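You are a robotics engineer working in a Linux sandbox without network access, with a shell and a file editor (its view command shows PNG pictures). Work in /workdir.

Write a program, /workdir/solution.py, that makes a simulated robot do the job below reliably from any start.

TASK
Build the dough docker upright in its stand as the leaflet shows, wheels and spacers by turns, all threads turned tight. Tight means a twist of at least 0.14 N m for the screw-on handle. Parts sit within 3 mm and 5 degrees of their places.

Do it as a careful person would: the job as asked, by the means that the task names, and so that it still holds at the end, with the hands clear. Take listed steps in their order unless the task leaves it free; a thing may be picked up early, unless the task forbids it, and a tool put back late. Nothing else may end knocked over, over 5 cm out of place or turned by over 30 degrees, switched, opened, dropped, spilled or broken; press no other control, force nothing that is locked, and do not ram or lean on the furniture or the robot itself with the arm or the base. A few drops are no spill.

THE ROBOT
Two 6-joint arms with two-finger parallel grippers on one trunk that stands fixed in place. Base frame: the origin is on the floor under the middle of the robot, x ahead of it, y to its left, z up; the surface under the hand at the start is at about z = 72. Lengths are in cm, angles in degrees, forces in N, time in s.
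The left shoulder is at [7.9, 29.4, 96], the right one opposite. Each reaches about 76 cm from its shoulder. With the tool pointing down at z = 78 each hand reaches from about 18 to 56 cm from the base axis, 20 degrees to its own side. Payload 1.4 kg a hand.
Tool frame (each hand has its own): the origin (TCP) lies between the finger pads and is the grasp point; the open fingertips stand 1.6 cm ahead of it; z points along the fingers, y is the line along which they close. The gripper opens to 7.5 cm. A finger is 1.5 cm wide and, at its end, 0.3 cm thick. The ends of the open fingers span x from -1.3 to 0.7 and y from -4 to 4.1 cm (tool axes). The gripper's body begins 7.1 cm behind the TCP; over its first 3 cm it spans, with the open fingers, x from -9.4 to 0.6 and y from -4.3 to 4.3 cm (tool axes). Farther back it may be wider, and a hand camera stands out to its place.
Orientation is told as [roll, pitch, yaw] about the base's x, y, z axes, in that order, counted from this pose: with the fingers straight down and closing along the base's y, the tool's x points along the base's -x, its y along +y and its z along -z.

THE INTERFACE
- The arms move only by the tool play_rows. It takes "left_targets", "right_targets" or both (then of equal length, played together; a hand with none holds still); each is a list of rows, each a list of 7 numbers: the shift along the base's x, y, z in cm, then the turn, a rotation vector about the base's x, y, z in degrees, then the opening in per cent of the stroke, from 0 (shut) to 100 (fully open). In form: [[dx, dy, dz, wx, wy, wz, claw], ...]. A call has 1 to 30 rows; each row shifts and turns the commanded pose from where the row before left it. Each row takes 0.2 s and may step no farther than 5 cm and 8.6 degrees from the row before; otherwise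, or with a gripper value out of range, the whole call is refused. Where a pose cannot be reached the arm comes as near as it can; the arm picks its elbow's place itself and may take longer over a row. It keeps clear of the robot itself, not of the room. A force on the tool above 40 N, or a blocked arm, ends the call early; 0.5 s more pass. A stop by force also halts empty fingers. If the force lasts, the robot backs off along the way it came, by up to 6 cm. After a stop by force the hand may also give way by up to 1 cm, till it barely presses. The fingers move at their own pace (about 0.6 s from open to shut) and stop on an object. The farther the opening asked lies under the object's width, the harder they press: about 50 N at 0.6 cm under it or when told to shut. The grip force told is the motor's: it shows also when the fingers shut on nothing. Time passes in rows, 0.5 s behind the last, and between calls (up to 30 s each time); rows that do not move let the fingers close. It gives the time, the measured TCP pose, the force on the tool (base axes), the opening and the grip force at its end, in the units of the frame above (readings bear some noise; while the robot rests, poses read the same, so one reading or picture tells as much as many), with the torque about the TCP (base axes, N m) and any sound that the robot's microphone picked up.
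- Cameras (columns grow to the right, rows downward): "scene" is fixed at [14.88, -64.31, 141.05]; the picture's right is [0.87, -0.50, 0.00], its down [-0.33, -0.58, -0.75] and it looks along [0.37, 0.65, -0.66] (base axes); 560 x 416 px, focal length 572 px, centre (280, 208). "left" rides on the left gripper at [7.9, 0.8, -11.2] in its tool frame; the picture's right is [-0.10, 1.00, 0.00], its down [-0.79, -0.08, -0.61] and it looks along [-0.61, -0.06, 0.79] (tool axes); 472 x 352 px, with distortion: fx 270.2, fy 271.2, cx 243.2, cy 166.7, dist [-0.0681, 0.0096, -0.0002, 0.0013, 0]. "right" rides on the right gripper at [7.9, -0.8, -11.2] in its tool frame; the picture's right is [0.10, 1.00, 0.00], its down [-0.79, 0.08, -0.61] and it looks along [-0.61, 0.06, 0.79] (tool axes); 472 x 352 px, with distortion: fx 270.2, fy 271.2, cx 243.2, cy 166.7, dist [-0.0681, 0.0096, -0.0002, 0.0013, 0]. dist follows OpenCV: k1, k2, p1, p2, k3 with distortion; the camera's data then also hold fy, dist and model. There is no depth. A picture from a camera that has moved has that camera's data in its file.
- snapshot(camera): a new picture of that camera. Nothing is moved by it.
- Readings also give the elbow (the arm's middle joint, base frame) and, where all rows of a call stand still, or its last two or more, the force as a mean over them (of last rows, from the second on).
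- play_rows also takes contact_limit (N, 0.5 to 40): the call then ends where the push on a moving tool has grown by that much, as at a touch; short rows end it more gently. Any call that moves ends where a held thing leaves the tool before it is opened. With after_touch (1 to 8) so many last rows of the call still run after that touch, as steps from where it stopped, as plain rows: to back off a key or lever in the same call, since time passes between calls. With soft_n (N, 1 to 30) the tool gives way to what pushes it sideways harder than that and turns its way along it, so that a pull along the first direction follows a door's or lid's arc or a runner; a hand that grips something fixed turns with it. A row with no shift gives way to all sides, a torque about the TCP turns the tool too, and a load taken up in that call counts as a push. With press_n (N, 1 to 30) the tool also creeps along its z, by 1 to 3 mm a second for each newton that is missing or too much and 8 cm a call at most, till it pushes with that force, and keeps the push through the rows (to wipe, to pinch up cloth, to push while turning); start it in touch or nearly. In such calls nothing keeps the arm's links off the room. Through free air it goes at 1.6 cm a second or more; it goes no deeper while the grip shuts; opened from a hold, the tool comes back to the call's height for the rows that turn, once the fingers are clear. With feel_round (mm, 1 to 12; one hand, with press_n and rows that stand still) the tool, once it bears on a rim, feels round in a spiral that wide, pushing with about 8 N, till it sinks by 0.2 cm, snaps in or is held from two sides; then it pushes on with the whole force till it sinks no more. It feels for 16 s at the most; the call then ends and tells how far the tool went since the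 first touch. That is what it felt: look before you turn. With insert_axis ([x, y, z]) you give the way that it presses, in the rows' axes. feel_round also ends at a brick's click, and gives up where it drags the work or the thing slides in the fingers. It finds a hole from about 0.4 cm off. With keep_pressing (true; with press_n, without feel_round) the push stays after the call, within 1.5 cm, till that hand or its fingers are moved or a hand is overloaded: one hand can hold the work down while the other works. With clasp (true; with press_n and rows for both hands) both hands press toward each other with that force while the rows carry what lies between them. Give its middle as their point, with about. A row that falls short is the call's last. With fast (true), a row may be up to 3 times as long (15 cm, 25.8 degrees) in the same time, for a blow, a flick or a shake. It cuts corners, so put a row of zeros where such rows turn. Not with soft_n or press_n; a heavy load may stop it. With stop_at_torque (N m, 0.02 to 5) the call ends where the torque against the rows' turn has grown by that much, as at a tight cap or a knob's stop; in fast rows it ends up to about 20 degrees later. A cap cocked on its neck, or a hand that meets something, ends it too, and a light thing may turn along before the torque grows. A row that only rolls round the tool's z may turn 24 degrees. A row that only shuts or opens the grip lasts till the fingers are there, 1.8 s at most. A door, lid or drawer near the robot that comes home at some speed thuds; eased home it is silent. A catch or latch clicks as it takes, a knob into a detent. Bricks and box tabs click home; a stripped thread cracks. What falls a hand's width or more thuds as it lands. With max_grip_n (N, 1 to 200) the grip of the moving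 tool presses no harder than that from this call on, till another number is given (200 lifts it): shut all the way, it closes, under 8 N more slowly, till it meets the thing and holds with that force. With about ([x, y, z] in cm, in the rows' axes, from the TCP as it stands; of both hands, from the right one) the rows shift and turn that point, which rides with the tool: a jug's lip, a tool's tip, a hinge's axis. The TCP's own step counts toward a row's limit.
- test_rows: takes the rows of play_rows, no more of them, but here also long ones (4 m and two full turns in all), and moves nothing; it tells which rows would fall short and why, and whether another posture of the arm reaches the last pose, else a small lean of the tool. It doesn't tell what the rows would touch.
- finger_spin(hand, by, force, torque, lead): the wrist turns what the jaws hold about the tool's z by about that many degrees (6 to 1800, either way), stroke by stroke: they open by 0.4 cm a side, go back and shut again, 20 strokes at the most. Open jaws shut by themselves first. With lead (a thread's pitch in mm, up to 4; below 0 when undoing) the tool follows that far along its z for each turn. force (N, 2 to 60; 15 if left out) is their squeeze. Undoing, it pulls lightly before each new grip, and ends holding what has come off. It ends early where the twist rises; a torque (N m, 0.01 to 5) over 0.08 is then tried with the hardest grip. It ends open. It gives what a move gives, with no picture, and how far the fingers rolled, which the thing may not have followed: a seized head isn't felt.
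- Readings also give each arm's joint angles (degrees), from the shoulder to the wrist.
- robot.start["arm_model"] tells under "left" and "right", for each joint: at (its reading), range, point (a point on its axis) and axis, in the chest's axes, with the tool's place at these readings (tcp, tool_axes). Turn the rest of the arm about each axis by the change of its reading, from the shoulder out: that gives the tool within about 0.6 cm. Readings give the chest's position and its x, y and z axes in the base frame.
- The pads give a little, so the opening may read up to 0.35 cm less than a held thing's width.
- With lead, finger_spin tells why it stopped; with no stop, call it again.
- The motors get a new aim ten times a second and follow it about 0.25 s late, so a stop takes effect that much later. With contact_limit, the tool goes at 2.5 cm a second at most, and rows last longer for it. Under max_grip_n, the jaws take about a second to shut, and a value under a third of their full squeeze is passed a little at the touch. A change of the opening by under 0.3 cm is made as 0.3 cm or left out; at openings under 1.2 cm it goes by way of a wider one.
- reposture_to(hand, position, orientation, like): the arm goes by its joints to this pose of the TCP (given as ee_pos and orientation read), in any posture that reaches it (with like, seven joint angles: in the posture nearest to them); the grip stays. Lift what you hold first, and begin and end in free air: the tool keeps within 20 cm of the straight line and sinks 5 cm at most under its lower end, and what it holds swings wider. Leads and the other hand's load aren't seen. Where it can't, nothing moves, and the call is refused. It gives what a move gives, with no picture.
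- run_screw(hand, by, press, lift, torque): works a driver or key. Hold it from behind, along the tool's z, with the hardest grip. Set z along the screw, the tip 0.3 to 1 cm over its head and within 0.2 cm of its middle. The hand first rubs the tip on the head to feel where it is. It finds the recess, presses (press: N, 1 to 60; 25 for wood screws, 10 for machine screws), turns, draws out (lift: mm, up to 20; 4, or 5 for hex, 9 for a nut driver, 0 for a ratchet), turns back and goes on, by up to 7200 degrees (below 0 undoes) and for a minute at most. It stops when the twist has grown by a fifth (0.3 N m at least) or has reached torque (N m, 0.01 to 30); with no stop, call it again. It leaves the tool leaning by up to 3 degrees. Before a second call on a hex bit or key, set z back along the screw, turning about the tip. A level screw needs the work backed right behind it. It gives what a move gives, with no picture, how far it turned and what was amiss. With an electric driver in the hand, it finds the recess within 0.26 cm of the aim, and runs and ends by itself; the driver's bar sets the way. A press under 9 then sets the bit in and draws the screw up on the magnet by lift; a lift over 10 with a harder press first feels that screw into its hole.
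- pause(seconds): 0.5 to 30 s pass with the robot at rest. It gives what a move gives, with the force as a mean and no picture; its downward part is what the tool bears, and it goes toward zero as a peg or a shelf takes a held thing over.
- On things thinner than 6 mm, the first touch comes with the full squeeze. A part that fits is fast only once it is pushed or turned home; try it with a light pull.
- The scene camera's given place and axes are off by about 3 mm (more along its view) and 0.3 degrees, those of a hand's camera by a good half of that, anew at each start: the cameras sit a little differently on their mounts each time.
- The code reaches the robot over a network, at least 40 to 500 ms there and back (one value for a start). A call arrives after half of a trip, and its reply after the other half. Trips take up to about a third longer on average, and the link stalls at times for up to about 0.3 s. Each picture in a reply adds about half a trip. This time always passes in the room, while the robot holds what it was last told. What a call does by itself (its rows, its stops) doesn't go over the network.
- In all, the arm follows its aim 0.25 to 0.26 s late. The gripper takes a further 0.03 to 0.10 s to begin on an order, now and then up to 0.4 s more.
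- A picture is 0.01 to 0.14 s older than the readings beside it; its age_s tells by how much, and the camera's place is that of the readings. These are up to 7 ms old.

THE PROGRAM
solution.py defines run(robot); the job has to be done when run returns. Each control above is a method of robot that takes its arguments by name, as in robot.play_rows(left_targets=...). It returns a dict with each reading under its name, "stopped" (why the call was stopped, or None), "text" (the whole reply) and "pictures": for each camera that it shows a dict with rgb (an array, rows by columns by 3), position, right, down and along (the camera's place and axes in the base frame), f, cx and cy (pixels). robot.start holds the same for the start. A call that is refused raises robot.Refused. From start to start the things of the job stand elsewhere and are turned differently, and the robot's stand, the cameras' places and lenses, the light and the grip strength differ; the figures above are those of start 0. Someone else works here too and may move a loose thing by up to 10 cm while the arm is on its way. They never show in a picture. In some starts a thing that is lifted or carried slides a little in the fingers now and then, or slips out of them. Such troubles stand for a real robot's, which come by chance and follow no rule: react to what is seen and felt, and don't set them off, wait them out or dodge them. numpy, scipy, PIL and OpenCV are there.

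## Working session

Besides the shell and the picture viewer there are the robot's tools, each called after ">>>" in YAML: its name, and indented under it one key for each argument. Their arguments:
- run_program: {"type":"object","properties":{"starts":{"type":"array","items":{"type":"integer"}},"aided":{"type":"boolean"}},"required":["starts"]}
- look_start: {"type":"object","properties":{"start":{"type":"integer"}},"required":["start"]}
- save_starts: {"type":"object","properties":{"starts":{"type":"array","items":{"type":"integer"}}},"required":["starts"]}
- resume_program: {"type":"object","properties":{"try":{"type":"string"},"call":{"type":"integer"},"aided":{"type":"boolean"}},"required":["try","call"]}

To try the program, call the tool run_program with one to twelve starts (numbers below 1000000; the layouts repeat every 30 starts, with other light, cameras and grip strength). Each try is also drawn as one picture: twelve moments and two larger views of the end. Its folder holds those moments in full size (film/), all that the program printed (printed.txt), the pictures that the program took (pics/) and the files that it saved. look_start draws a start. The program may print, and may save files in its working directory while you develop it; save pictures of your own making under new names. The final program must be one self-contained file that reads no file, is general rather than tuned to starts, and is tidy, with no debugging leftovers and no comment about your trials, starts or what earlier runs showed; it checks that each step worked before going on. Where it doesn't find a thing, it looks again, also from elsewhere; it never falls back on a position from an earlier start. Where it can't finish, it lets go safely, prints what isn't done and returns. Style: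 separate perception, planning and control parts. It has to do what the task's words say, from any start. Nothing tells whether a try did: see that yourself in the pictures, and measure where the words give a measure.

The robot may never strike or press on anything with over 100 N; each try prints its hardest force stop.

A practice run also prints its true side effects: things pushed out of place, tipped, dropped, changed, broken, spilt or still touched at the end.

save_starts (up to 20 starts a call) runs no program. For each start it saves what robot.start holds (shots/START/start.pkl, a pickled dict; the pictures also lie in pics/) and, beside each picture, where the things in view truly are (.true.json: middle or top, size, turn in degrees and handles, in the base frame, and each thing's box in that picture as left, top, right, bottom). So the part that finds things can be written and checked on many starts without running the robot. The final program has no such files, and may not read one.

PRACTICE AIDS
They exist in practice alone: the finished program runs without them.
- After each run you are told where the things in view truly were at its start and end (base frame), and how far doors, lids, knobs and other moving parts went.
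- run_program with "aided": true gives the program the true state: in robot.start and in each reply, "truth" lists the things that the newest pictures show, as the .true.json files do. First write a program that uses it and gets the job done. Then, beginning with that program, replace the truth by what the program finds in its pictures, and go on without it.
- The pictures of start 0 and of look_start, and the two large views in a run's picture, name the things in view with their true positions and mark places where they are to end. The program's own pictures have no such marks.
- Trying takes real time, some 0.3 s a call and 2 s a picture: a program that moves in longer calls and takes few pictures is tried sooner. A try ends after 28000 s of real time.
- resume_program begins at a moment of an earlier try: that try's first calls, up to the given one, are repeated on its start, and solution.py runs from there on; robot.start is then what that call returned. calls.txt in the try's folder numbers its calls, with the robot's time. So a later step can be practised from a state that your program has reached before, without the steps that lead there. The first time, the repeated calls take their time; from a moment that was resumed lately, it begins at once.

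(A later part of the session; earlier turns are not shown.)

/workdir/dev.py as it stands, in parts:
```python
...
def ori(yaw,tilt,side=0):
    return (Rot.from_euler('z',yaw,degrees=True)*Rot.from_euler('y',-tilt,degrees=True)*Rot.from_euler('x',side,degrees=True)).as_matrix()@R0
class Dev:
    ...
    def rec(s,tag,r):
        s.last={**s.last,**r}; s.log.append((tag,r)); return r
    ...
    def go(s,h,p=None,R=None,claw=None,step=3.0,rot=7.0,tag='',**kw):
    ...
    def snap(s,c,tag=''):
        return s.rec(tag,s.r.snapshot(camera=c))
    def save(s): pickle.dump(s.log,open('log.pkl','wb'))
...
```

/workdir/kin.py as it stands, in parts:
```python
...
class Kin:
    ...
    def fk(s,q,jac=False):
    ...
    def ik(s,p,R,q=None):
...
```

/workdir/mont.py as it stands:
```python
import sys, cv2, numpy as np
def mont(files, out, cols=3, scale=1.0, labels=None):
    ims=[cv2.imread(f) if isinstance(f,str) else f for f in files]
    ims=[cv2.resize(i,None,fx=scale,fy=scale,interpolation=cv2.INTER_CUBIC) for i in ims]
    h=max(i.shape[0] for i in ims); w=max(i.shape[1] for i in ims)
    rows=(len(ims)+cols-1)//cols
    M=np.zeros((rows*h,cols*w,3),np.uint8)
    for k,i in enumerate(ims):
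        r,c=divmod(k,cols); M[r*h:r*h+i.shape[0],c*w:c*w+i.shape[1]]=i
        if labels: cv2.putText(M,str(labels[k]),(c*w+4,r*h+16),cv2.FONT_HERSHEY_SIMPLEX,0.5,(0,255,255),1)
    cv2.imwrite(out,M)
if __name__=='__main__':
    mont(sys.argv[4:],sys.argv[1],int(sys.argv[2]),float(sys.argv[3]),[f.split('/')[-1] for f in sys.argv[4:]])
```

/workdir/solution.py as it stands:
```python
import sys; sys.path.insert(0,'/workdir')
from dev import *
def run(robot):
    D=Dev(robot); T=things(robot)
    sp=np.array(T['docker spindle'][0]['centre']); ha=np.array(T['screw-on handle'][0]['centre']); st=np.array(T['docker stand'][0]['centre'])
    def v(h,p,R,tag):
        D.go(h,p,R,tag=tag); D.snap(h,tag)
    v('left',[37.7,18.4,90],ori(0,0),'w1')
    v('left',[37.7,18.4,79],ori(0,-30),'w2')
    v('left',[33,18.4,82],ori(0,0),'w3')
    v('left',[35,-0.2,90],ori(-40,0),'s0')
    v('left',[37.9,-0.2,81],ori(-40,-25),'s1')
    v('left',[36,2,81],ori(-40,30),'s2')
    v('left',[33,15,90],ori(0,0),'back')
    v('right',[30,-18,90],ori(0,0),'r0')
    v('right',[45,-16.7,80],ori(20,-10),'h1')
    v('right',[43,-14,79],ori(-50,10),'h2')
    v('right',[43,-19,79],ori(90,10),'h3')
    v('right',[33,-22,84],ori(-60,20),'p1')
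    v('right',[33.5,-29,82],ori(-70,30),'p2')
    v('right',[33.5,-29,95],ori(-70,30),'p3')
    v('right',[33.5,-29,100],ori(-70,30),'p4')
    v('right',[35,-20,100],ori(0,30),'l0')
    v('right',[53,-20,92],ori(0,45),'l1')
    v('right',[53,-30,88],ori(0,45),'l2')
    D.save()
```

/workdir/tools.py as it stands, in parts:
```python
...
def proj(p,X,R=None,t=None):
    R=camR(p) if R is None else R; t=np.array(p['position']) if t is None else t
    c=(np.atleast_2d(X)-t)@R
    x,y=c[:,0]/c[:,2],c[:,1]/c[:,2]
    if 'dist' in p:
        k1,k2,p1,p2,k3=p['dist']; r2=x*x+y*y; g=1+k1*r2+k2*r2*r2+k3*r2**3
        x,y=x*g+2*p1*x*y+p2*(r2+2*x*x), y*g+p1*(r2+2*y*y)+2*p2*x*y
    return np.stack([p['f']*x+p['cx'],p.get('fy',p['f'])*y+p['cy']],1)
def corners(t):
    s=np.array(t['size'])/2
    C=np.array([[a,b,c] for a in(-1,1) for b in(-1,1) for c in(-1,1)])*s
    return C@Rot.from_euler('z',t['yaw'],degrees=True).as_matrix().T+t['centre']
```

View /workdir/v/a.png

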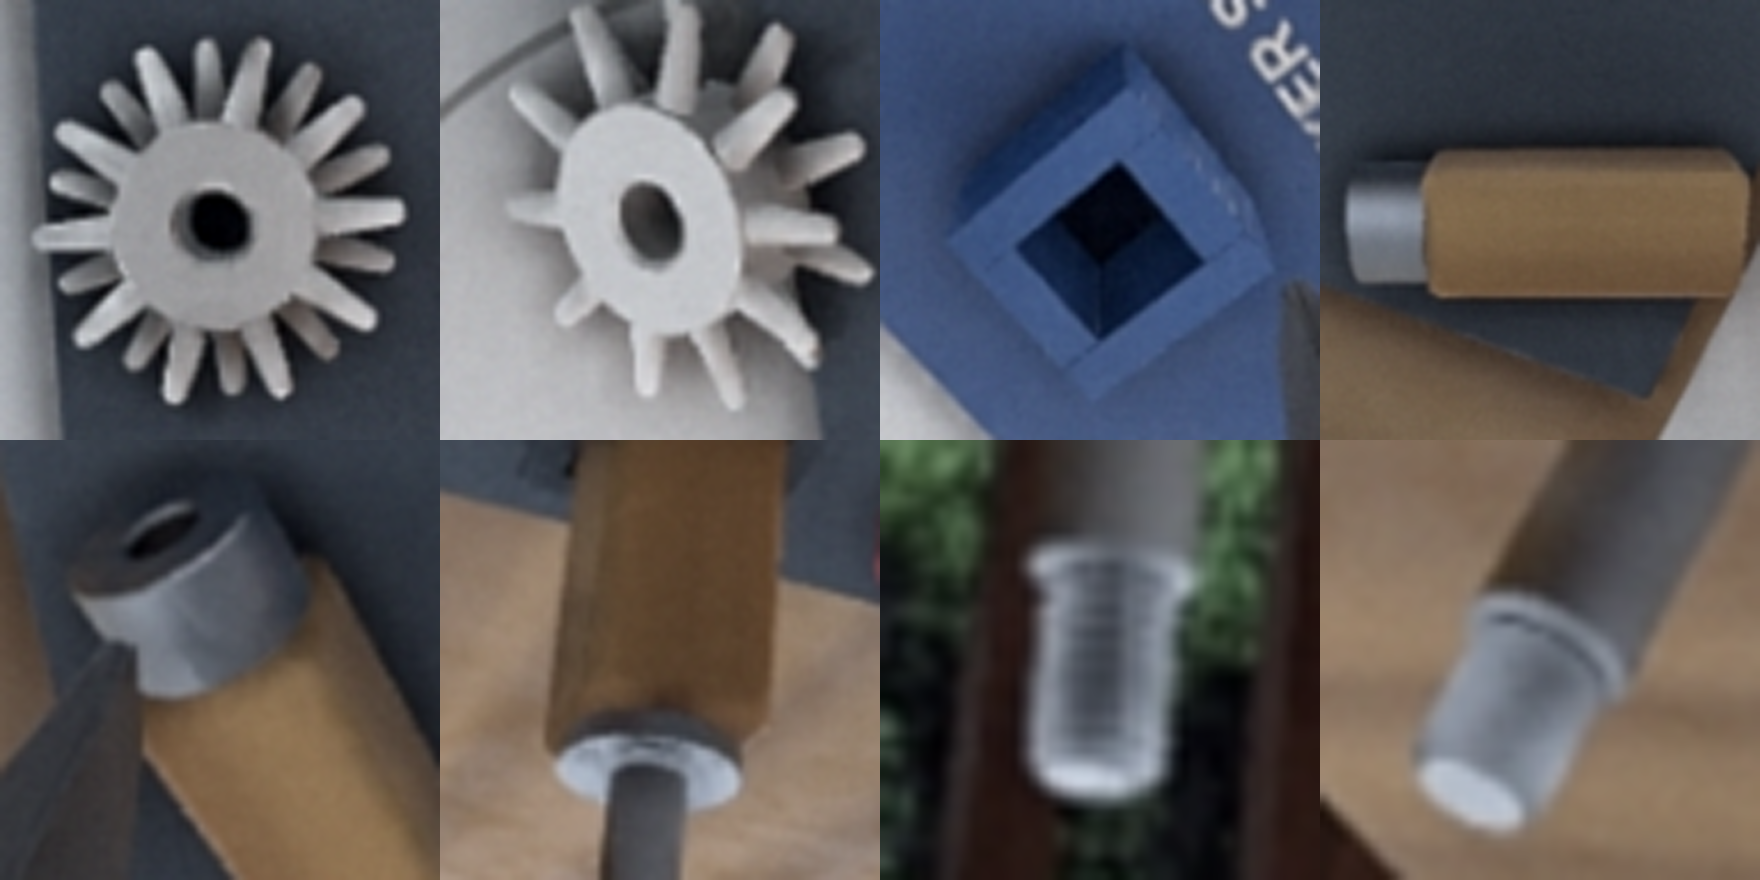

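```bash
mkdir -p /workdir/src; cd /workdir; cat > src/a_geometry.py <<'E'
import cv2
import numpy as np
from scipy import ndimage
from scipy.spatial import ConvexHull
from scipy.spatial.transform import Rotation

# ======================================================================================
# Geometry. Lengths are in cm, angles in degrees, poses are 4 x 4 matrices.
# ======================================================================================

UP = np.array([0.0, 0.0, 1.0])
FINGERS_DOWN = np.diag([-1.0, 1.0, -1.0])


def unit(v):
    v = np.asarray(v, float)
    return v / (np.linalg.norm(v, axis=-1, keepdims=True) + 1e-12)


def rotation(vector):
    return cv2.Rodrigues(np.radians(np.asarray(vector, float)))[0]


def rotation_vector(matrix):
    return Rotation.from_matrix(matrix[:3, :3]).as_rotvec(degrees=True)


def pose(position=(0, 0, 0), axes=None):
    result = np.eye(4)
    result[:3, 3] = position
    if axes is not None:
        result[:3, :3] = axes
    return result


def turn(x=0.0, y=0.0, z=0.0):
    return pose(axes=rotation([x, y, z]))


def shift(x=0.0, y=0.0, z=0.0):
    return pose([x, y, z])


def nudge(six):
    """A shift (first three numbers) and a turn (last three) as one pose."""
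    return pose(six[:3], rotation(six[3:6]))


def inverse(p):
    return pose(-p[:3, :3].T @ p[:3, 3], p[:3, :3].T)


def carry(p, points):
    return np.asarray(points, float) @ p[:3, :3].T + p[:3, 3]


def square_up(matrix):
    u, _, v = np.linalg.svd(np.asarray(matrix, float))
    return u @ v


def angle_between(a, b):
    return np.degrees(np.arccos(np.clip(unit(a) @ unit(b), -1, 1)))


def swing(a, b):
    """The shortest rotation that takes direction a to direction b."""
    return rotation(unit(np.cross(a, b)) * angle_between(a, b))


def heading(v):
    return np.degrees(np.arctan2(v[1], v[0]))


def wrap(angle, period=360.0):
    return (angle + period / 2) % period - period / 2


class Solid:
    """A convex body, given by its corners."""

    def __init__(self, corners, material='plain', creases=True):
        self.corners = np.asarray(corners, float)
        self.material, self.creases = material, creases
        self.hull = ConvexHull(self.corners)
        self.planes = np.unique(self.hull.equations.round(5), axis=0)

    def moved(self, p):
        return Solid(carry(p, self.corners), self.material, self.creases)

    def edges(self):
        """Each edge with the normals of its two faces."""
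        hull = self.hull
        for i, neighbours in enumerate(hull.neighbors):
            for k, j in enumerate(neighbours):
                if i < j and hull.equations[i, :3] @ hull.equations[j, :3] < 0.99999:
                    a, b = self.corners[np.delete(hull.simplices[i], k)]
                    yield a, b, hull.equations[i, :3], hull.equations[j, :3]

    def hides(self, points, eye, margin=0.0):
        """Which points have this body, grown by margin, between them and the eye."""
        start = points @ self.planes[:, :3].T + self.planes[:, 3] - margin
        rate = (self.planes[:, :3] @ eye + self.planes[:, 3] - margin) - start
        rate = np.where(np.abs(rate) < 1e-9, 1e-9, rate)
        crossing = -start / rate
        enter = np.where(rate < 0, crossing, 0).max(axis=1)
        leave = np.where(rate > 0, crossing, 1).min(axis=1)
        return enter < leave

    def distance(self, points):
        """A lower bound on the distance of points from the body; below 0 inside."""
        return (points @ self.planes[:, :3].T + self.planes[:, 3]).max(axis=1)


def circle(radius, sides=32):
    a = np.arange(sides) * 2 * np.pi / sides
    return np.stack([np.cos(a), np.sin(a)], 1) * radius * 2 / (1 + np.cos(np.pi / sides))


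def rectangle(length, width, corner=0.0):
    signs = np.array([[1, 1], [-1, 1], [-1, -1], [1, -1]])
    if not corner:
        return signs * [length / 2, width / 2]
    a = np.radians(np.arange(4)[:, None] * 90 + np.arange(5) * 22.5)
    centres = signs * [length / 2 - corner, width / 2 - corner]
    return (centres[:, None] + corner * np.stack([np.cos(a), np.sin(a)], 2)).reshape(-1, 2)


def lift(outline, z):
    return np.column_stack([outline, np.full(len(outline), z)])


def stack(layers, material='plain', creases=True):
    """The convex body spanned by outlines at given heights."""
    return Solid(np.vstack([lift(outline, z) for outline, z in layers]), material, creases)


def prism(outline, bottom, top, material='plain', creases=True):
    return stack([(outline, bottom), (outline, top)], material, creases)
E
cat > src/b_edges.py <<'E'


# ======================================================================================
# Perception, part 1: fitting known shapes to the edges in pictures.
# ======================================================================================

# The direction in RGB in which each material differs from what usually lies behind it.
TINTS = {'plain': (0, 0, 0), 'red': (1, -0.5, -0.5), 'blue': (-0.7, -0.1, 0.8),
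         'wood': (0.8, 0.1, -0.7), 'white': (1, 1, 1), 'dark': (-1, -1, -1)}


class Shape:
    """Convex solids, and the rims of holes in their faces, as sampled edge points."""

    def __init__(self, solids, holes=(), spacing=0.15):
        self.solids = list(solids)
        lines = []
        for index, solid in enumerate(self.solids):
            for a, b, first, second in solid.edges():
                crease = solid.creases and first @ second < 0.6
                lines.append((a, b, first, second, crease, index, solid.material))
        for outline, z, facing in holes:
            rim = lift(outline, z)
            for a, b in zip(rim, np.roll(rim, -1, axis=0)):
                lines.append((a, b, facing * UP, facing * UP, True, -1, 'plain'))
        samples = []
        for a, b, first, second, crease, index, material in lines:
            length = np.linalg.norm(b - a)
            count = max(1, round(length / spacing))
            rest = [*unit(b - a), *first, *second, *unit(TINTS[material]), crease, index, length / count]
            samples += [[*(a + (b - a) * (k + 0.5) / count), *rest] for k in range(count)]
        samples = np.array(samples)
        self.points, self.tangents, self.first, self.second, self.tints = np.split(samples[:, :15], 5, axis=1)
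        self.crease, self.owner, self.length = samples[:, 15] > 0, samples[:, 16], samples[:, 17]

    def visible(self, eye):
        """The indices of the edge points seen from eye, and which of them are on the outline."""
        sight = eye - self.points
        a, b = (self.first * sight).sum(1), (self.second * sight).sum(1)
        outline = (a > 0) != (b > 0)
        steep = np.minimum(a, b) > 0.06 * np.linalg.norm(sight, axis=1)
        index = np.flatnonzero(outline | (steep & self.crease))
        starts = self.points[index] + 0.03 * unit(sight[index])
        seen = np.ones(len(index), bool)
        for k, solid in enumerate(self.solids):
            seen &= (self.owner[index] == k) | ~solid.hides(starts, eye, -0.005)
        return index[seen], outline[index[seen]]


class Picture:
    """One camera picture. Points are given in the camera's axes: right, down, along."""

    def __init__(self, data):
        self.rgb = np.asarray(data['rgb'], np.float32)
        self.size = np.array(self.rgb.shape[1::-1])
        self.focal = np.array([data['f'], data.get('fy', data['f'])], float)
        self.centre = np.array([data['cx'], data['cy']], float) - 0.5
        self.distortion = np.array(data.get('dist', np.zeros(5)), float)
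        self.pose = pose(data['position'], square_up(np.transpose([data['right'], data['down'], data['along']])))
        self.blockers = []
        smooth = cv2.GaussianBlur(self.rgb, (0, 0), 0.6)
        slopes = [cv2.Scharr(smooth, cv2.CV_32F, *d) / 32 for d in ((1, 0), (0, 1))]
        self.slopes = np.concatenate(slopes, axis=2)
        self.level = cv2.GaussianBlur(self.rgb.mean(2), (0, 0), 3) + 40

    def project(self, points):
        x, y = (points[..., :2] / np.maximum(points[..., 2:], 0.5)).T
        k1, k2, p1, p2, k3 = self.distortion
        r2 = np.minimum(x * x + y * y, 2.0)
        gain = 1 + r2 * (k1 + r2 * (k2 + r2 * k3))
        bent = [x * gain + 2 * p1 * x * y + p2 * (r2 + 2 * x * x), y * gain + p1 * (r2 + 2 * y * y) + 2 * p2 * x * y]
        return np.array(bent).T * self.focal + self.centre

    def ray(self, pixel):
        ray = np.append((pixel - self.centre) / self.focal, 1.0)
        for _ in range(6):
            ray[:2] += (pixel - self.project(ray)) / self.focal
        return unit(ray)

    def shows(self, points, blockers=(), border=2.0):
        """Which points are in the picture and not behind a blocker (solids and their pose)."""
        pixels = self.project(points)
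        seen = (points[:, 2] > 2) & np.all((pixels > border) & (pixels < self.size - 1 - border), axis=1)
        for solids, place, margin in [*self.blockers, *blockers]:
            back = inverse(place)
            local = carry(back, points)
            for solid in solids:
                seen[seen] = ~solid.hides(local[seen], back[:3, 3], margin)
        return seen

    @staticmethod
    def read(image, pixels):
        grid = np.asarray(pixels, np.float32)
        return cv2.remap(image, grid[..., 0], grid[..., 1], cv2.INTER_CUBIC, borderMode=cv2.BORDER_REPLICATE)


def edge_quality(slopes, level, normals, tints):
    """How much colour slopes look like an edge with this outward normal, and their size across it."""
    nx, ny = normals[..., :1], normals[..., 1:]
    across = slopes[..., :3] * nx + slopes[..., 3:] * ny
    power = (across ** 2).sum(-1)
    size = np.sqrt(power) + 1e-6
    aligned = power / ((slopes ** 2).sum(-1) + 1e-6)
    contrast = power / (power + (0.04 * level) ** 2)
    polarity = 1 - 0.7 * np.clip(4 * (across * tints).sum(-1) / size, 0, 1)
    return contrast * aligned ** 2 * polarity, size


class Outline:
    """The edges of a shape as they appear in a picture from a given place (shape to camera)."""

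    def __init__(self, picture, shape, place, blockers=(), most=400):
        index, outer = shape.visible(inverse(place)[:3, 3])
        step = max(1, int(np.ceil(len(index) / most)))
        index, outer = index[::step], outer[::step]
        self.whole = len(index)
        seen = picture.shows(carry(place, shape.points[index]), blockers)
        index, outer = index[seen], outer[seen]
        self.points, self.owner = shape.points[index], shape.owner[index]
        self.pixels = picture.project(carry(place, self.points))
        along = picture.project(carry(place, self.points + 0.01 * shape.tangents[index])) - self.pixels
        outward = shape.first[index] + shape.second[index]
        outward = picture.project(carry(place, self.points + 0.01 * outward)) - self.pixels
        normals = unit(along[:, ::-1] * [1, -1])
        self.normals = normals * np.where((normals * outward).sum(1, keepdims=True) < 0, -1, 1)
        self.tints = shape.tints[index] * outer[:, None]
        self.weights = np.minimum(np.linalg.norm(along, axis=1) * 100 * shape.length[index] * step, 3.0)
        self.picture = picture

    def find_edges(self, reach):
        """Along each normal: the offsets of the edges in the picture, and their quality."""
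        offsets = np.arange(-np.ceil(reach) - 0.5, np.ceil(reach) + 0.75, 0.5)
        if not len(self.pixels):
            return np.zeros((0, 1)), np.zeros((0, 1))
        pixels = self.pixels[:, None] + offsets[:, None] * self.normals[:, None]
        slopes = np.concatenate([Picture.read(self.picture.slopes[..., k:k + 3], pixels) for k in (0, 3)], axis=2)
        level = Picture.read(self.picture.level, pixels)
        quality, size = edge_quality(slopes, level, self.normals[:, None], self.tints[:, None])
        before, here, after = size[:, :-2], size[:, 1:-1], size[:, 2:]
        peak = (here >= before) & (here > after)
        fine = 0.25 * (after - before) / np.maximum(2 * here - before - after, 1e-6)
        strongest = ndimage.maximum_filter1d(here, 13, axis=1)
        return offsets[1:-1] + np.clip(fine, -0.25, 0.25), quality[:, 1:-1] * peak * np.sqrt(here / strongest)

    def support(self, owners=None):
        """The share of the outline that lies on edges of the picture, and its length in pixels."""
        offsets, quality = self.find_edges(3)
        met = (np.minimum(1.6 * quality, 1) * np.exp(-0.5 * (offsets / 0.9) ** 2)).max(axis=1)
        weights = self.weights if owners is None else self.weights * np.isin(self.owner, owners)
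        return float(met @ weights / (weights.sum() + 1e-9)), float(weights.sum())

    def slide(self, reach):
        """The mean edge quality under the outline for each shift of up to reach pixels."""
        picture, span = self.picture, 2 * reach + 1
        total = np.zeros((span, span), np.float32)
        if not len(self.pixels):
            return total
        at = np.round(self.pixels).astype(int)
        sector = np.round(np.arctan2(self.normals[:, 1], self.normals[:, 0]) * 8 / np.pi).astype(int) % 16
        for (x, y), k, tint, weight in zip(at, sector, self.tints, self.weights):
            field = edge_field(picture, k, tuple(tint))
            total += weight * field[y + PAD - reach:y + PAD + reach + 1, x + PAD - reach:x + PAD + reach + 1]
        return total / self.weights.sum()


PAD = 80


def edge_field(picture, sector, tint):
    """A picture's edge quality for one of 16 normals, a little widened, less its local mean."""
    fields = picture.__dict__.setdefault('fields', {})
    key = (sector if any(tint) else sector % 8, tint)
    if key not in fields:
        normal = np.float32([np.cos(sector * np.pi / 8), np.sin(sector * np.pi / 8)])
        quality = edge_quality(picture.slopes, picture.level, normal, np.float32(tint))[0]
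        quality = cv2.GaussianBlur(quality, (0, 0), 0.8)
        fields[key] = np.pad(quality - 0.5 * cv2.blur(quality, (15, 15)), PAD)
    return fields[key]


def fit(sights, place, spread, start=None, widths=(3.0, 2.0, 1.3, 0.9, 0.6, 0.6)):
    """Find the unknowns x that lay shapes on their edges in pictures.

    sights: (picture, shape) pairs. place(x): for each, the pose from shape to camera.
    spread: how far each unknown may be expected to lie from 0. Shapes in one picture hide
    each other. Returns x, its covariance and the outlines.
    """
    spread = np.asarray(spread, float)
    x = np.zeros(len(spread)) if start is None else np.array(start, float)

    def outlines_at(values):
        places = place(values)
        return [Outline(picture, shape, places[i],
                        [(other.solids, places[k], 0.05) for k, (p, other) in enumerate(sights) if p is picture and k != i])
                for i, (picture, shape) in enumerate(sights)]

    def offsets_at(values, outlines):
        return np.concatenate([((o.picture.project(carry(p, o.points)) - o.pixels) * o.normals).sum(1)
                               for o, p in zip(outlines, place(values))])

    for width in widths:
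        outlines = outlines_at(x)
        found = [o.find_edges(2.5 * width + 1) for o in outlines]
        columns = max(f[0].shape[1] for f in found)
        targets, quality = (np.vstack([np.pad(f[k], ((0, 0), (0, columns - f[k].shape[1]))) for f in found])
                            for k in (0, 1))
        weights = np.concatenate([o.weights for o in outlines]) / 4
        slope = np.column_stack([offsets_at(x + 1e-3 * e, outlines) / 1e-3 for e in np.eye(len(x))])
        step = np.zeros(len(x))
        for _ in range(6):
            share = quality * np.exp(-0.5 * ((targets - (slope @ step)[:, None]) / width) ** 2)
            share /= share.sum(1, keepdims=True) + 0.15
            trust = weights * share.sum(1) / width ** 2
            normal = (slope.T * trust) @ slope + np.diag(spread ** -2)
            pull = slope.T @ (weights * (share * targets).sum(1)) / width ** 2
            step = np.linalg.solve(normal, pull - x / spread ** 2)
        x = x + step
    return x, np.linalg.inv(normal), outlines_at(x)
E
cat > src/c_shapes.py <<'E'


def make_stand(inner=2.5, outer=4.1, base=1.2):
    return Shape([prism(rectangle(16, 12), 0, base, 'blue'), prism(rectangle(outer, outer), base, 5.2)],
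                 [(rectangle(inner, inner), 5.2, 1)], spacing=0.25)


def make_wheel(hub=1.5, bore=0.58, row=0.55, root=0.3, tip=0.15, reach=2.73):
    solids = [prism(circle(hub), -0.9, 0.9, 'white')]
    spike = stack([(circle(root, 8), hub - 0.05), (circle(tip, 8), reach)], 'white', creases=False)
    for k in range(20):
        solids.append(spike.moved(turn(z=18 * k) @ shift(z=row * (-1) ** k) @ turn(y=90)))
    return Shape(solids, [(circle(bore), 0.9, 1), (circle(bore), -0.9, -1)], spacing=0.2)


def make_spacer(radius=1.2, bore=0.58):
    return Shape([prism(circle(radius), -0.5, 0.5, 'red')], [(circle(bore), 0.5, 1), (circle(bore), -0.5, -1)])


def make_spindle(side=2.4, wood=6.0, collar=1.2, seat=6.4, shaft=0.5, shoulder=20.6, thread=0.4, top=21.75, corner=0.3):
    return Shape([prism(rectangle(side, side, corner), 0, wood, 'wood', creases=False),
                  prism(circle(collar), wood, seat),
                  prism(circle(shaft), seat, shoulder),
                  prism(circle(thread), shoulder, top, 'white')], spacing=0.2)


def make_handle(side=2.4, ferrule=1.0, neck=1.4, corner=0.3, bore=0.4):
    return Shape([prism(rectangle(side, side, corner), neck, 7.4, 'wood', creases=False),
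                  prism(circle(ferrule), 0, neck)], [(circle(bore), 0, -1)])


def make_board():
    return Shape([prism(rectangle(27, 32), 0, 1, 'dark', creases=False)], spacing=0.5)
E
cat > build.py <<'E'
import glob
def source(): return ''.join(open(f).read() for f in sorted(glob.glob('/workdir/src/*.py')))
if __name__=='__main__':
    open('/workdir/solution.py','w').write(source()); open('/workdir/lib.py','w').write(source())
E
cat > dbg.py <<'E'
import build; exec(compile(build.source(),'lib','exec'))
import pickle, json, time
from mont import mont
np.set_printoptions(precision=2,suppress=True,linewidth=200)
def overlay(pic,outs,scale=3,crop=True,size=None,pad=12):
    im=cv2.resize(pic.rgb[:,:,::-1].astype(np.uint8),None,fx=scale,fy=scale,interpolation=cv2.INTER_CUBIC)
    P=[o.pixels for o in outs if o.picture is pic and len(o.pixels)]
    for px in P:
        for u in px: cv2.circle(im,tuple(np.round(((u+.5)*scale-.5)*16).astype(int)),12,(0,255,0),-1,cv2.LINE_AA,4)
    if crop and P:
        a=np.vstack(P); c=(a.min(0)+a.max(0))/2; s=(a.max(0)-a.min(0)).max()/2+pad
        im=cv2.getRectSubPix(im,(int(2*s*scale),)*2,tuple(float(v) for v in c*scale))
    if size: im=cv2.resize(im,(size,int(size*im.shape[0]/im.shape[1])),interpolation=cv2.INTER_AREA)
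    return im
def truth_of(s):
    T={}
    for c in ['scene','left','right']:
        for t in json.load(open(f'/workdir/shots/{s%30}/pics/000_{c}.true.json'))['things']:
            T[(t['name'],tuple(t['centre']))]=t
    o={}
    for (n,c),t in T.items(): o.setdefault(n,[]).append(t)
    return o
E
cat > cal1.py <<'E'
from dbg import *
L=pickle.load(open('runs/005_start3/log.pkl','rb'))
T=truth_of(3)
def flat(t,z): return pose([*t['centre'][:2],z],rotation([0,0,t['yaw']]))
ST,BO,SP,WH,SPI=make_stand(),make_board(),make_spacer(),make_wheel(),make_spindle()
objs=[(ST,flat(T['docker stand'][0],72)),(BO,flat(T['docker parts board'][0],72)),(BO,flat(T['spiked wheel board'][0],72)),(SPI,flat(T['docker spindle'][0],73))]
objs+=[(SP,flat(t,73.5)) for t in T['red spacer']]+[(WH,flat(t,73.9)) for t in T['spiked wheel'] if not t['tilt']]
ims=[];lab=[];out={}
for i,(tag,r) in enumerate(L):
  if 'time_s' in r: last=r
  for c,p in r['pictures'].items():
    if c=='scene' or tag[0]=='l': continue
    pic=Picture(p); t0=time.time()
    tool=pose(last[c+'_ee_pos'],Rotation.from_euler('xyz',last[c+'_orientation'],degrees=True).as_matrix()@FINGERS_DOWN)
    mount=inverse(tool)@pic.pose
    pic.blockers=[([prism(rectangle(30,30)+[-14.6,0],-30,-7)],inverse(mount),0)]
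    best=(-1,)
    for roll in np.arange(-6,6.1,1.5):
        cam=pic.pose@turn(z=roll); tot=0;W=0
        for s,P in objs:
            o=Outline(pic,s,inverse(cam)@P,most=150); w=o.weights.sum()**.5; tot=tot+o.slide(30)*w;W+=w
        tot=cv2.GaussianBlur(tot/W,(0,0),1.5); k=np.unravel_index(tot.argmax(),tot.shape)
        if tot.max()>best[0]: best=(tot.max(),cam@turn(x=np.degrees((k[0]-30)/300),y=-np.degrees((k[1]-30)/300)))
    cam=best[1]
    x,C,outs=fit([(pic,s) for s,P in objs],lambda x:[inverse(cam@nudge(x))@P for s,P in objs],[1,1,1,4,4,4],widths=(6,5,4,3,2,1.3,.9,.6))
    cam=cam@nudge(x); tt=cam@inverse(mount); out[tag,c]=cam
    sup=np.array([o.support() for o in outs])
    print(tag,c,'dTCP',tt[:3,3]-tool[:3,3],'dR',rotation_vector(tt@inverse(tool)),'dRtool',rotation_vector(inverse(tool)@tt),'sd %.2f sup %.2f'%(np.sqrt(np.diag(C)[:3].sum()),sup[:,0]@sup[:,1]/sup[:,1].sum()))
    ims.append(overlay(pic,outs,crop=False,size=620));lab.append(tag)
pickle.dump(out,open('cams3.pkl','wb'))
mont([ims[i] for i in (2,3,6,9,10,14)],'v/a.png',3,1)
E
time python3 cal1.py
```

```text
start right dTCP [ 0.26 -0.64 -0.12] dR [-2.7   2.14 -4.18] dRtool [2.74 2.07 4.18] sd 0.05 sup 0.65
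start left dTCP [-0.49 -0.11  0.13] dR [-4.4   1.59 -0.58] dRtool [4.41 1.58 0.53] sd 0.06 sup 0.50
w1 left dTCP [-0.5  -0.25  0.23] dR [-4.65 -0.34 -0.44] dRtool [ 4.66 -0.31  0.39] sd 0.06 sup 0.46
w2 left dTCP [ 0.04 -0.29  0.53] dR [-3.32 -0.51  1.91] dRtool [ 3.83 -0.51 -0.06] sd 0.04 sup 0.46
w3 left dTCP [-0.27 -0.16  0.74] dR [-3.92  0.01 -0.49] dRtool [3.91 0.01 0.55] sd 0.03 sup 0.31
s0 left dTCP [-0.3   0.14 -0.06] dR [-3.94  2.26 -0.53] dRtool [ 4.49 -0.73  0.5 ] sd 0.05 sup 0.57
s1 left dTCP [-0.37 -0.03 -0.18] dR [-4.2   2.26 -0.03] dRtool [ 4.62 -0.97  0.69] sd 0.04 sup 0.55
s2 left dTCP [-0.59  0.37  0.13] dR [-1.38  0.53 -3.62] dRtool [ 3.55 -0.45  1.56] sd 0.07 sup 0.63
back left dTCP [ 0.44 -0.1   0.1 ] dR [-4.28  2.8  -2.65] dRtool [4.88 2.76 1.32] sd 0.07 sup 0.42
r0 right dTCP [ 0.32 -0.75 -0.1 ] dR [-2.96  2.   -4.21] dRtool [2.89 1.99 4.26] sd 0.04 sup 0.58
h1 right dTCP [ 0.32 -0.74 -0.07] dR [-2.12  2.7  -3.74] dRtool [0.46 3.23 3.88] sd 0.08 sup 0.56
h2 right dTCP [-1.52 -0.78  0.81] dR [-4.43 -4.14 -6.41] dRtool [ 0.73 -5.97  6.46] sd 0.06 sup 0.26
h3 right dTCP [-0.83 -0.87 -0.05] dR [-2.8   0.71 -5.32] dRtool [0.19 2.78 5.37] sd 0.06 sup 0.53
p1 right dTCP [ 0.23 -0.83 -0.21] dR [-2.41  0.85 -3.83] dRtool [ 3.13 -1.65  2.95] sd 0.08 sup 0.66
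p2 right dTCP [ 0.13 -0.53 -0.09] dR [-2.11  0.54 -3.35] dRtool [ 2.73 -1.8   2.3 ] sd 0.06 sup 0.69
p3 right dTCP [-0.47  1.21 -0.71] dR [-6.16 -0.82 -2.95] dRtool [ 2.67 -6.01  1.99] sd 0.09 sup 0.74
p4 right dTCP [ 0.05  0.03 -0.02] dR [-2.66  0.41 -3.82] dRtool [ 3.02 -2.3   2.72] sd 0.22 sup 0.89
real	0m20.843s
user	0m20.531s
sys	0m0.401s
```

View /workdir/v/a.png

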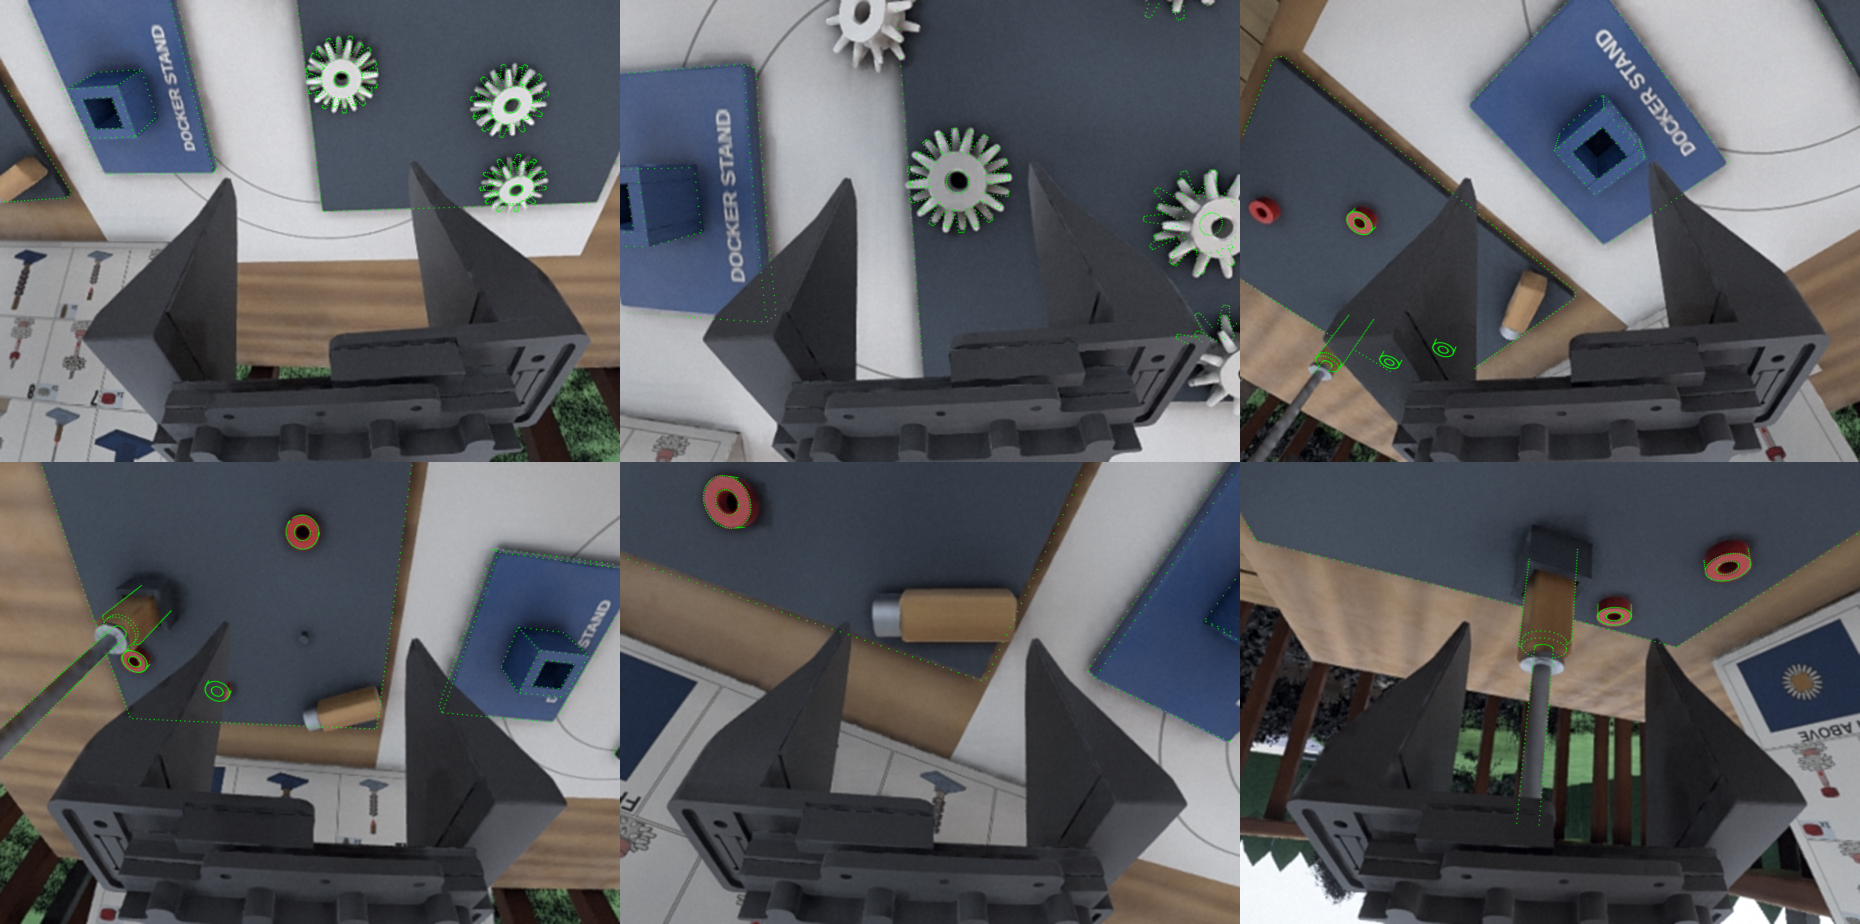

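```bash
cd /workdir; cat > dims.py <<'E'
from dbg import *
from scipy.spatial import cKDTree
def fit_dims(make,par,pics,places,spread=(1,1,1,5,5,5),widths=(3,3,2,2,1.5,1,.8,.6,.6,.6),psd=0.5,blockers=None):
    names=list(par); par=dict(par); places=list(places); n=len(names)
    for w in widths:
        S=make(**par); D=[]
        for k in names:
            S2=make(**{**par,k:par[k]+1e-3}); _,j=cKDTree(S2.points).query(S.points); d=(S2.points[j]-S.points)/1e-3
            d[np.linalg.norm(d,axis=1)>3]=0; D.append(d)
        tree=cKDTree(S.points); N=n+6*len(pics); H=np.diag(np.r_[np.full(n,psd),np.tile(spread,len(pics))]**-2.); g=np.zeros(N); outs=[]
        for i,(pic,P) in enumerate(zip(pics,places)):
            o=Outline(pic,S,P,blockers[i] if blockers else (),most=1500); outs.append(o); idx=tree.query(o.points)[1]
            t,q=o.find_edges(2.5*w+1); sh=q*np.exp(-.5*(t/w)**2); sh/=sh.sum(1,keepdims=True)+.15
            J=np.zeros((len(idx),N)); f=lambda X,P:((pic.project(carry(P,X))-o.pixels)*o.normals).sum(1)/1e-3
            for k in range(n): J[:,k]=f(o.points+1e-3*D[k][idx],P)
            for k in range(6): J[:,n+6*i+k]=f(o.points,P@nudge(1e-3*np.eye(6)[k]))
            H+=(J.T*(o.weights*sh.sum(1)/4/w**2))@J; g+=J.T@(o.weights*(sh*t).sum(1)/4/w**2)
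        d=np.linalg.solve(H,g)*1.3
        for k in range(n): par[names[k]]+=d[k]
        places=[P@nudge(d[n+6*i:n+6*i+6]) for i,P in enumerate(places)]
    sd=np.sqrt(np.diag(np.linalg.inv(H)))
    print({k:f'{par[k]:.3f}+-{sd[i]:.3f}' for i,k in enumerate(names)},[round(o.support()[0],2) for o in outs])
    return par,places,outs
if __name__=='__main__':
    L=pickle.load(open('runs/005_start3/log.pkl','rb')); cams=pickle.load(open('cams3.pkl','rb')); T=truth_of(3)
    P={(tag,c):Picture(p) for tag,r in L for c,p in r['pictures'].items()}
    def flat(t,z): return pose([*t['centre'][:2],z],rotation([0,0,t['yaw']]))
    ims=[]
    def do(make,par,keys,W,show=1,**k):
        pics=[P[q] for q in keys]; par,pl,outs=fit_dims(make,par,pics,[inverse(cams[q])@w for q,w in zip(keys,W)],**k)
        for i in range(show): ims.append(overlay(pics[i],outs,scale=6,size=450))
    l=lambda *a:[(x,'left') for x in a]; r=lambda *a:[(x,'right') for x in a]
    do(make_stand,dict(inner=2.5,outer=4.1,base=1.2),l('s1','s0','w1','back','start'),[flat(T['docker stand'][0],72)]*5)
    w=[t for t in T['spiked wheel'] if t['centre'][0]==37.7][0]
    do(make_wheel,dict(hub=1.5,bore=.58,row=.55,root=.3,tip=.15),l('w2','w3','w1'),[flat(w,73.9)]*3,2,widths=(1.5,1,1,1,.8,.6,.6,.6))
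    sp=sorted(T['red spacer'],key=lambda t:t['centre'][0])
    do(make_spacer,dict(bore=.58),r('h1','r0','p2','p2'),[flat(sp[2],73.5),flat(sp[0],73.5),flat(sp[2],73.5),flat(sp[1],73.5)],widths=(2,1.5,1,1,.8,.6,.6))
    mk=lambda **k: make_spindle(**k)
    do(mk,dict(side=2.3,wood=7.0,collar=1.15,seat=7.3,shaft=.5,shoulder=20.6,thread=.4),r('p3','p2','p4','p1','start'),[flat(T['docker spindle'][0],73)]*5,3,spread=(.02,.02,.02,.1,.1,.3))
    H=flat(T['screw-on handle'][0],74.2)
    H=pose(H[:3,3],rotation([0,0,-65+180])@rotation([0,90,0]))@shift(z=-3.7)
    do(make_handle,dict(side=2.4,ferrule=1.0,neck=1.4,corner=.3),r('h1','h3','r0','p1'),[H]*4,2,spread=(.03,.03,.03,1,1,.5))
    mont(ims,'v/a.png',4,1)
E
time python3 dims.py
```

```text
{'inner': '2.498+-0.013', 'outer': '4.321+-0.009', 'base': '0.977+-0.021'} [0.87, 0.92, 0.88, 0.85, 0.87]
{'hub': '1.523+-0.009', 'bore': '0.525+-0.010', 'row': '-0.505+-0.014', 'root': '0.269+-0.007', 'tip': '0.158+-0.006'} [0.84, 0.83, 0.83]
{'bore': '0.519+-0.009'} [0.94, 0.98, 0.94, 0.97]
{'side': '2.399+-0.010', 'wood': '7.098+-0.020', 'collar': '1.142+-0.009', 'seat': '7.474+-0.016', 'shaft': '0.496+-0.003', 'shoulder': '20.402+-0.024', 'thread': '0.445+-0.011'} [0.59, 0.59, 0.86, 0.51, 0.84]
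{'side': '2.197+-0.043', 'ferrule': '1.129+-0.010', 'neck': '1.479+-0.014', 'corner': '-0.059+-0.033'} [0.8, 0.68, 0.81, 0.86]
real	0m6.024s
user	0m6.057s
sys	0m0.212s
```

View /workdir/v/a.png

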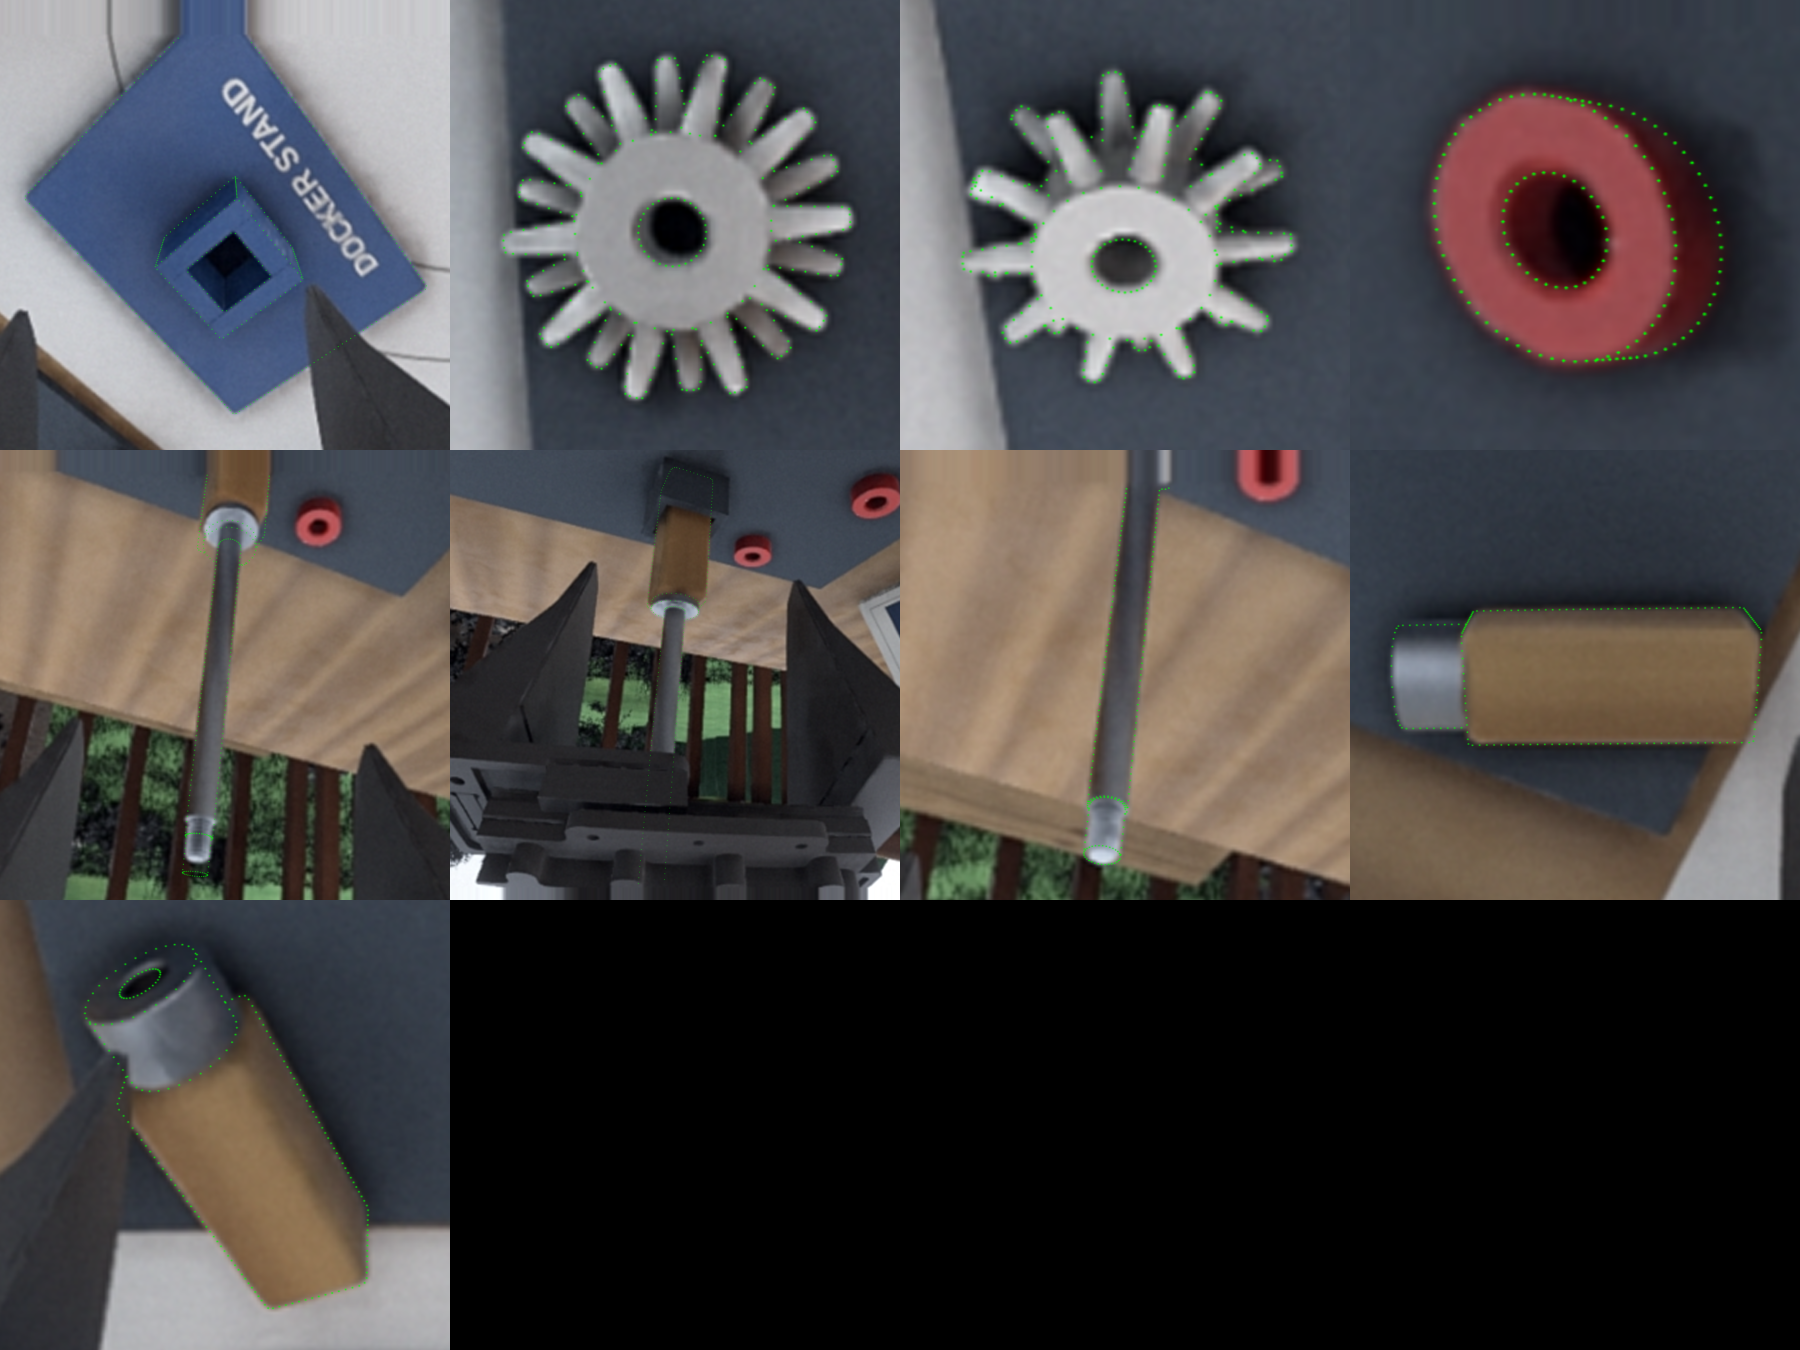

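```bash
cd /workdir; cat > solution.py <<'E'
import sys; sys.path.insert(0,'/workdir')
from dev import *
from kin import Kin
def run(robot):
    D=Dev(robot); h='right'; K=Kin(robot.start['arm_model'][h])
    def v(h,p,R,tag,**k):
        D.go(h,p,R,tag=tag,**k); D.snap(h,tag)
    D.go('right',[38,-12,97],ori(30,0))
    D.go('right',[40,0,90],ori(45,30))
    D.go('left',[33,11,90],ori(-50,20)); D.snap('left','g1'); D.snap('right','g1'); D.snap('scene','g1')
    D.go('left',[33,11,96],ori(-45,45)); D.snap('left','g2'); D.snap('right','g2')
    D.go('right',claw=32); D.go('left',claw=32); D.go('left'); D.snap('left','g3'); D.snap('right','g3')
    D.go('left',[43,12,90],ori(-90,30)); D.snap('left','g4'); D.snap('right','g4')
    D.go('right',claw=0); D.go('left',claw=0); D.go('left'); D.snap('left','g5'); D.snap('right','g5')
    D.go('right',claw=100); D.go('left',claw=100); D.go('left'); D.snap('left','g6'); D.snap('right','g6')
    D.go('left',[33,20,95],ori(0,0))
    D.go('right',[40,0,97],ori(45,35))
    q0,_=K.ik(*D.cmd[h]); rec=[]; rng=np.random.default_rng(0)
    import io,contextlib
    def to(q,n=1):
        p,R=K.fk(q)
        with contextlib.redirect_stdout(io.StringIO()): D.go(h,p,R,step=1,rot=3)
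        rec.append((q,K.ik(*D.pose(h),q)[0],D.last[h+'_joint angles'],D.last[h+'_contact_force'],D.last[h+'_wrist_torque']))
    for a in [*np.arange(0,1.6,.25),*np.arange(1.25,-1.6,-.25),*np.arange(-1.25,.1,.25)]: to(q0+np.radians(a))
    for i in range(30): to(q0+np.radians(rng.uniform(-1.5,1.5,6)))
    pickle.dump(rec,open('rec.pkl','wb'))
    D.save()
E
```

```text
(no output)
```

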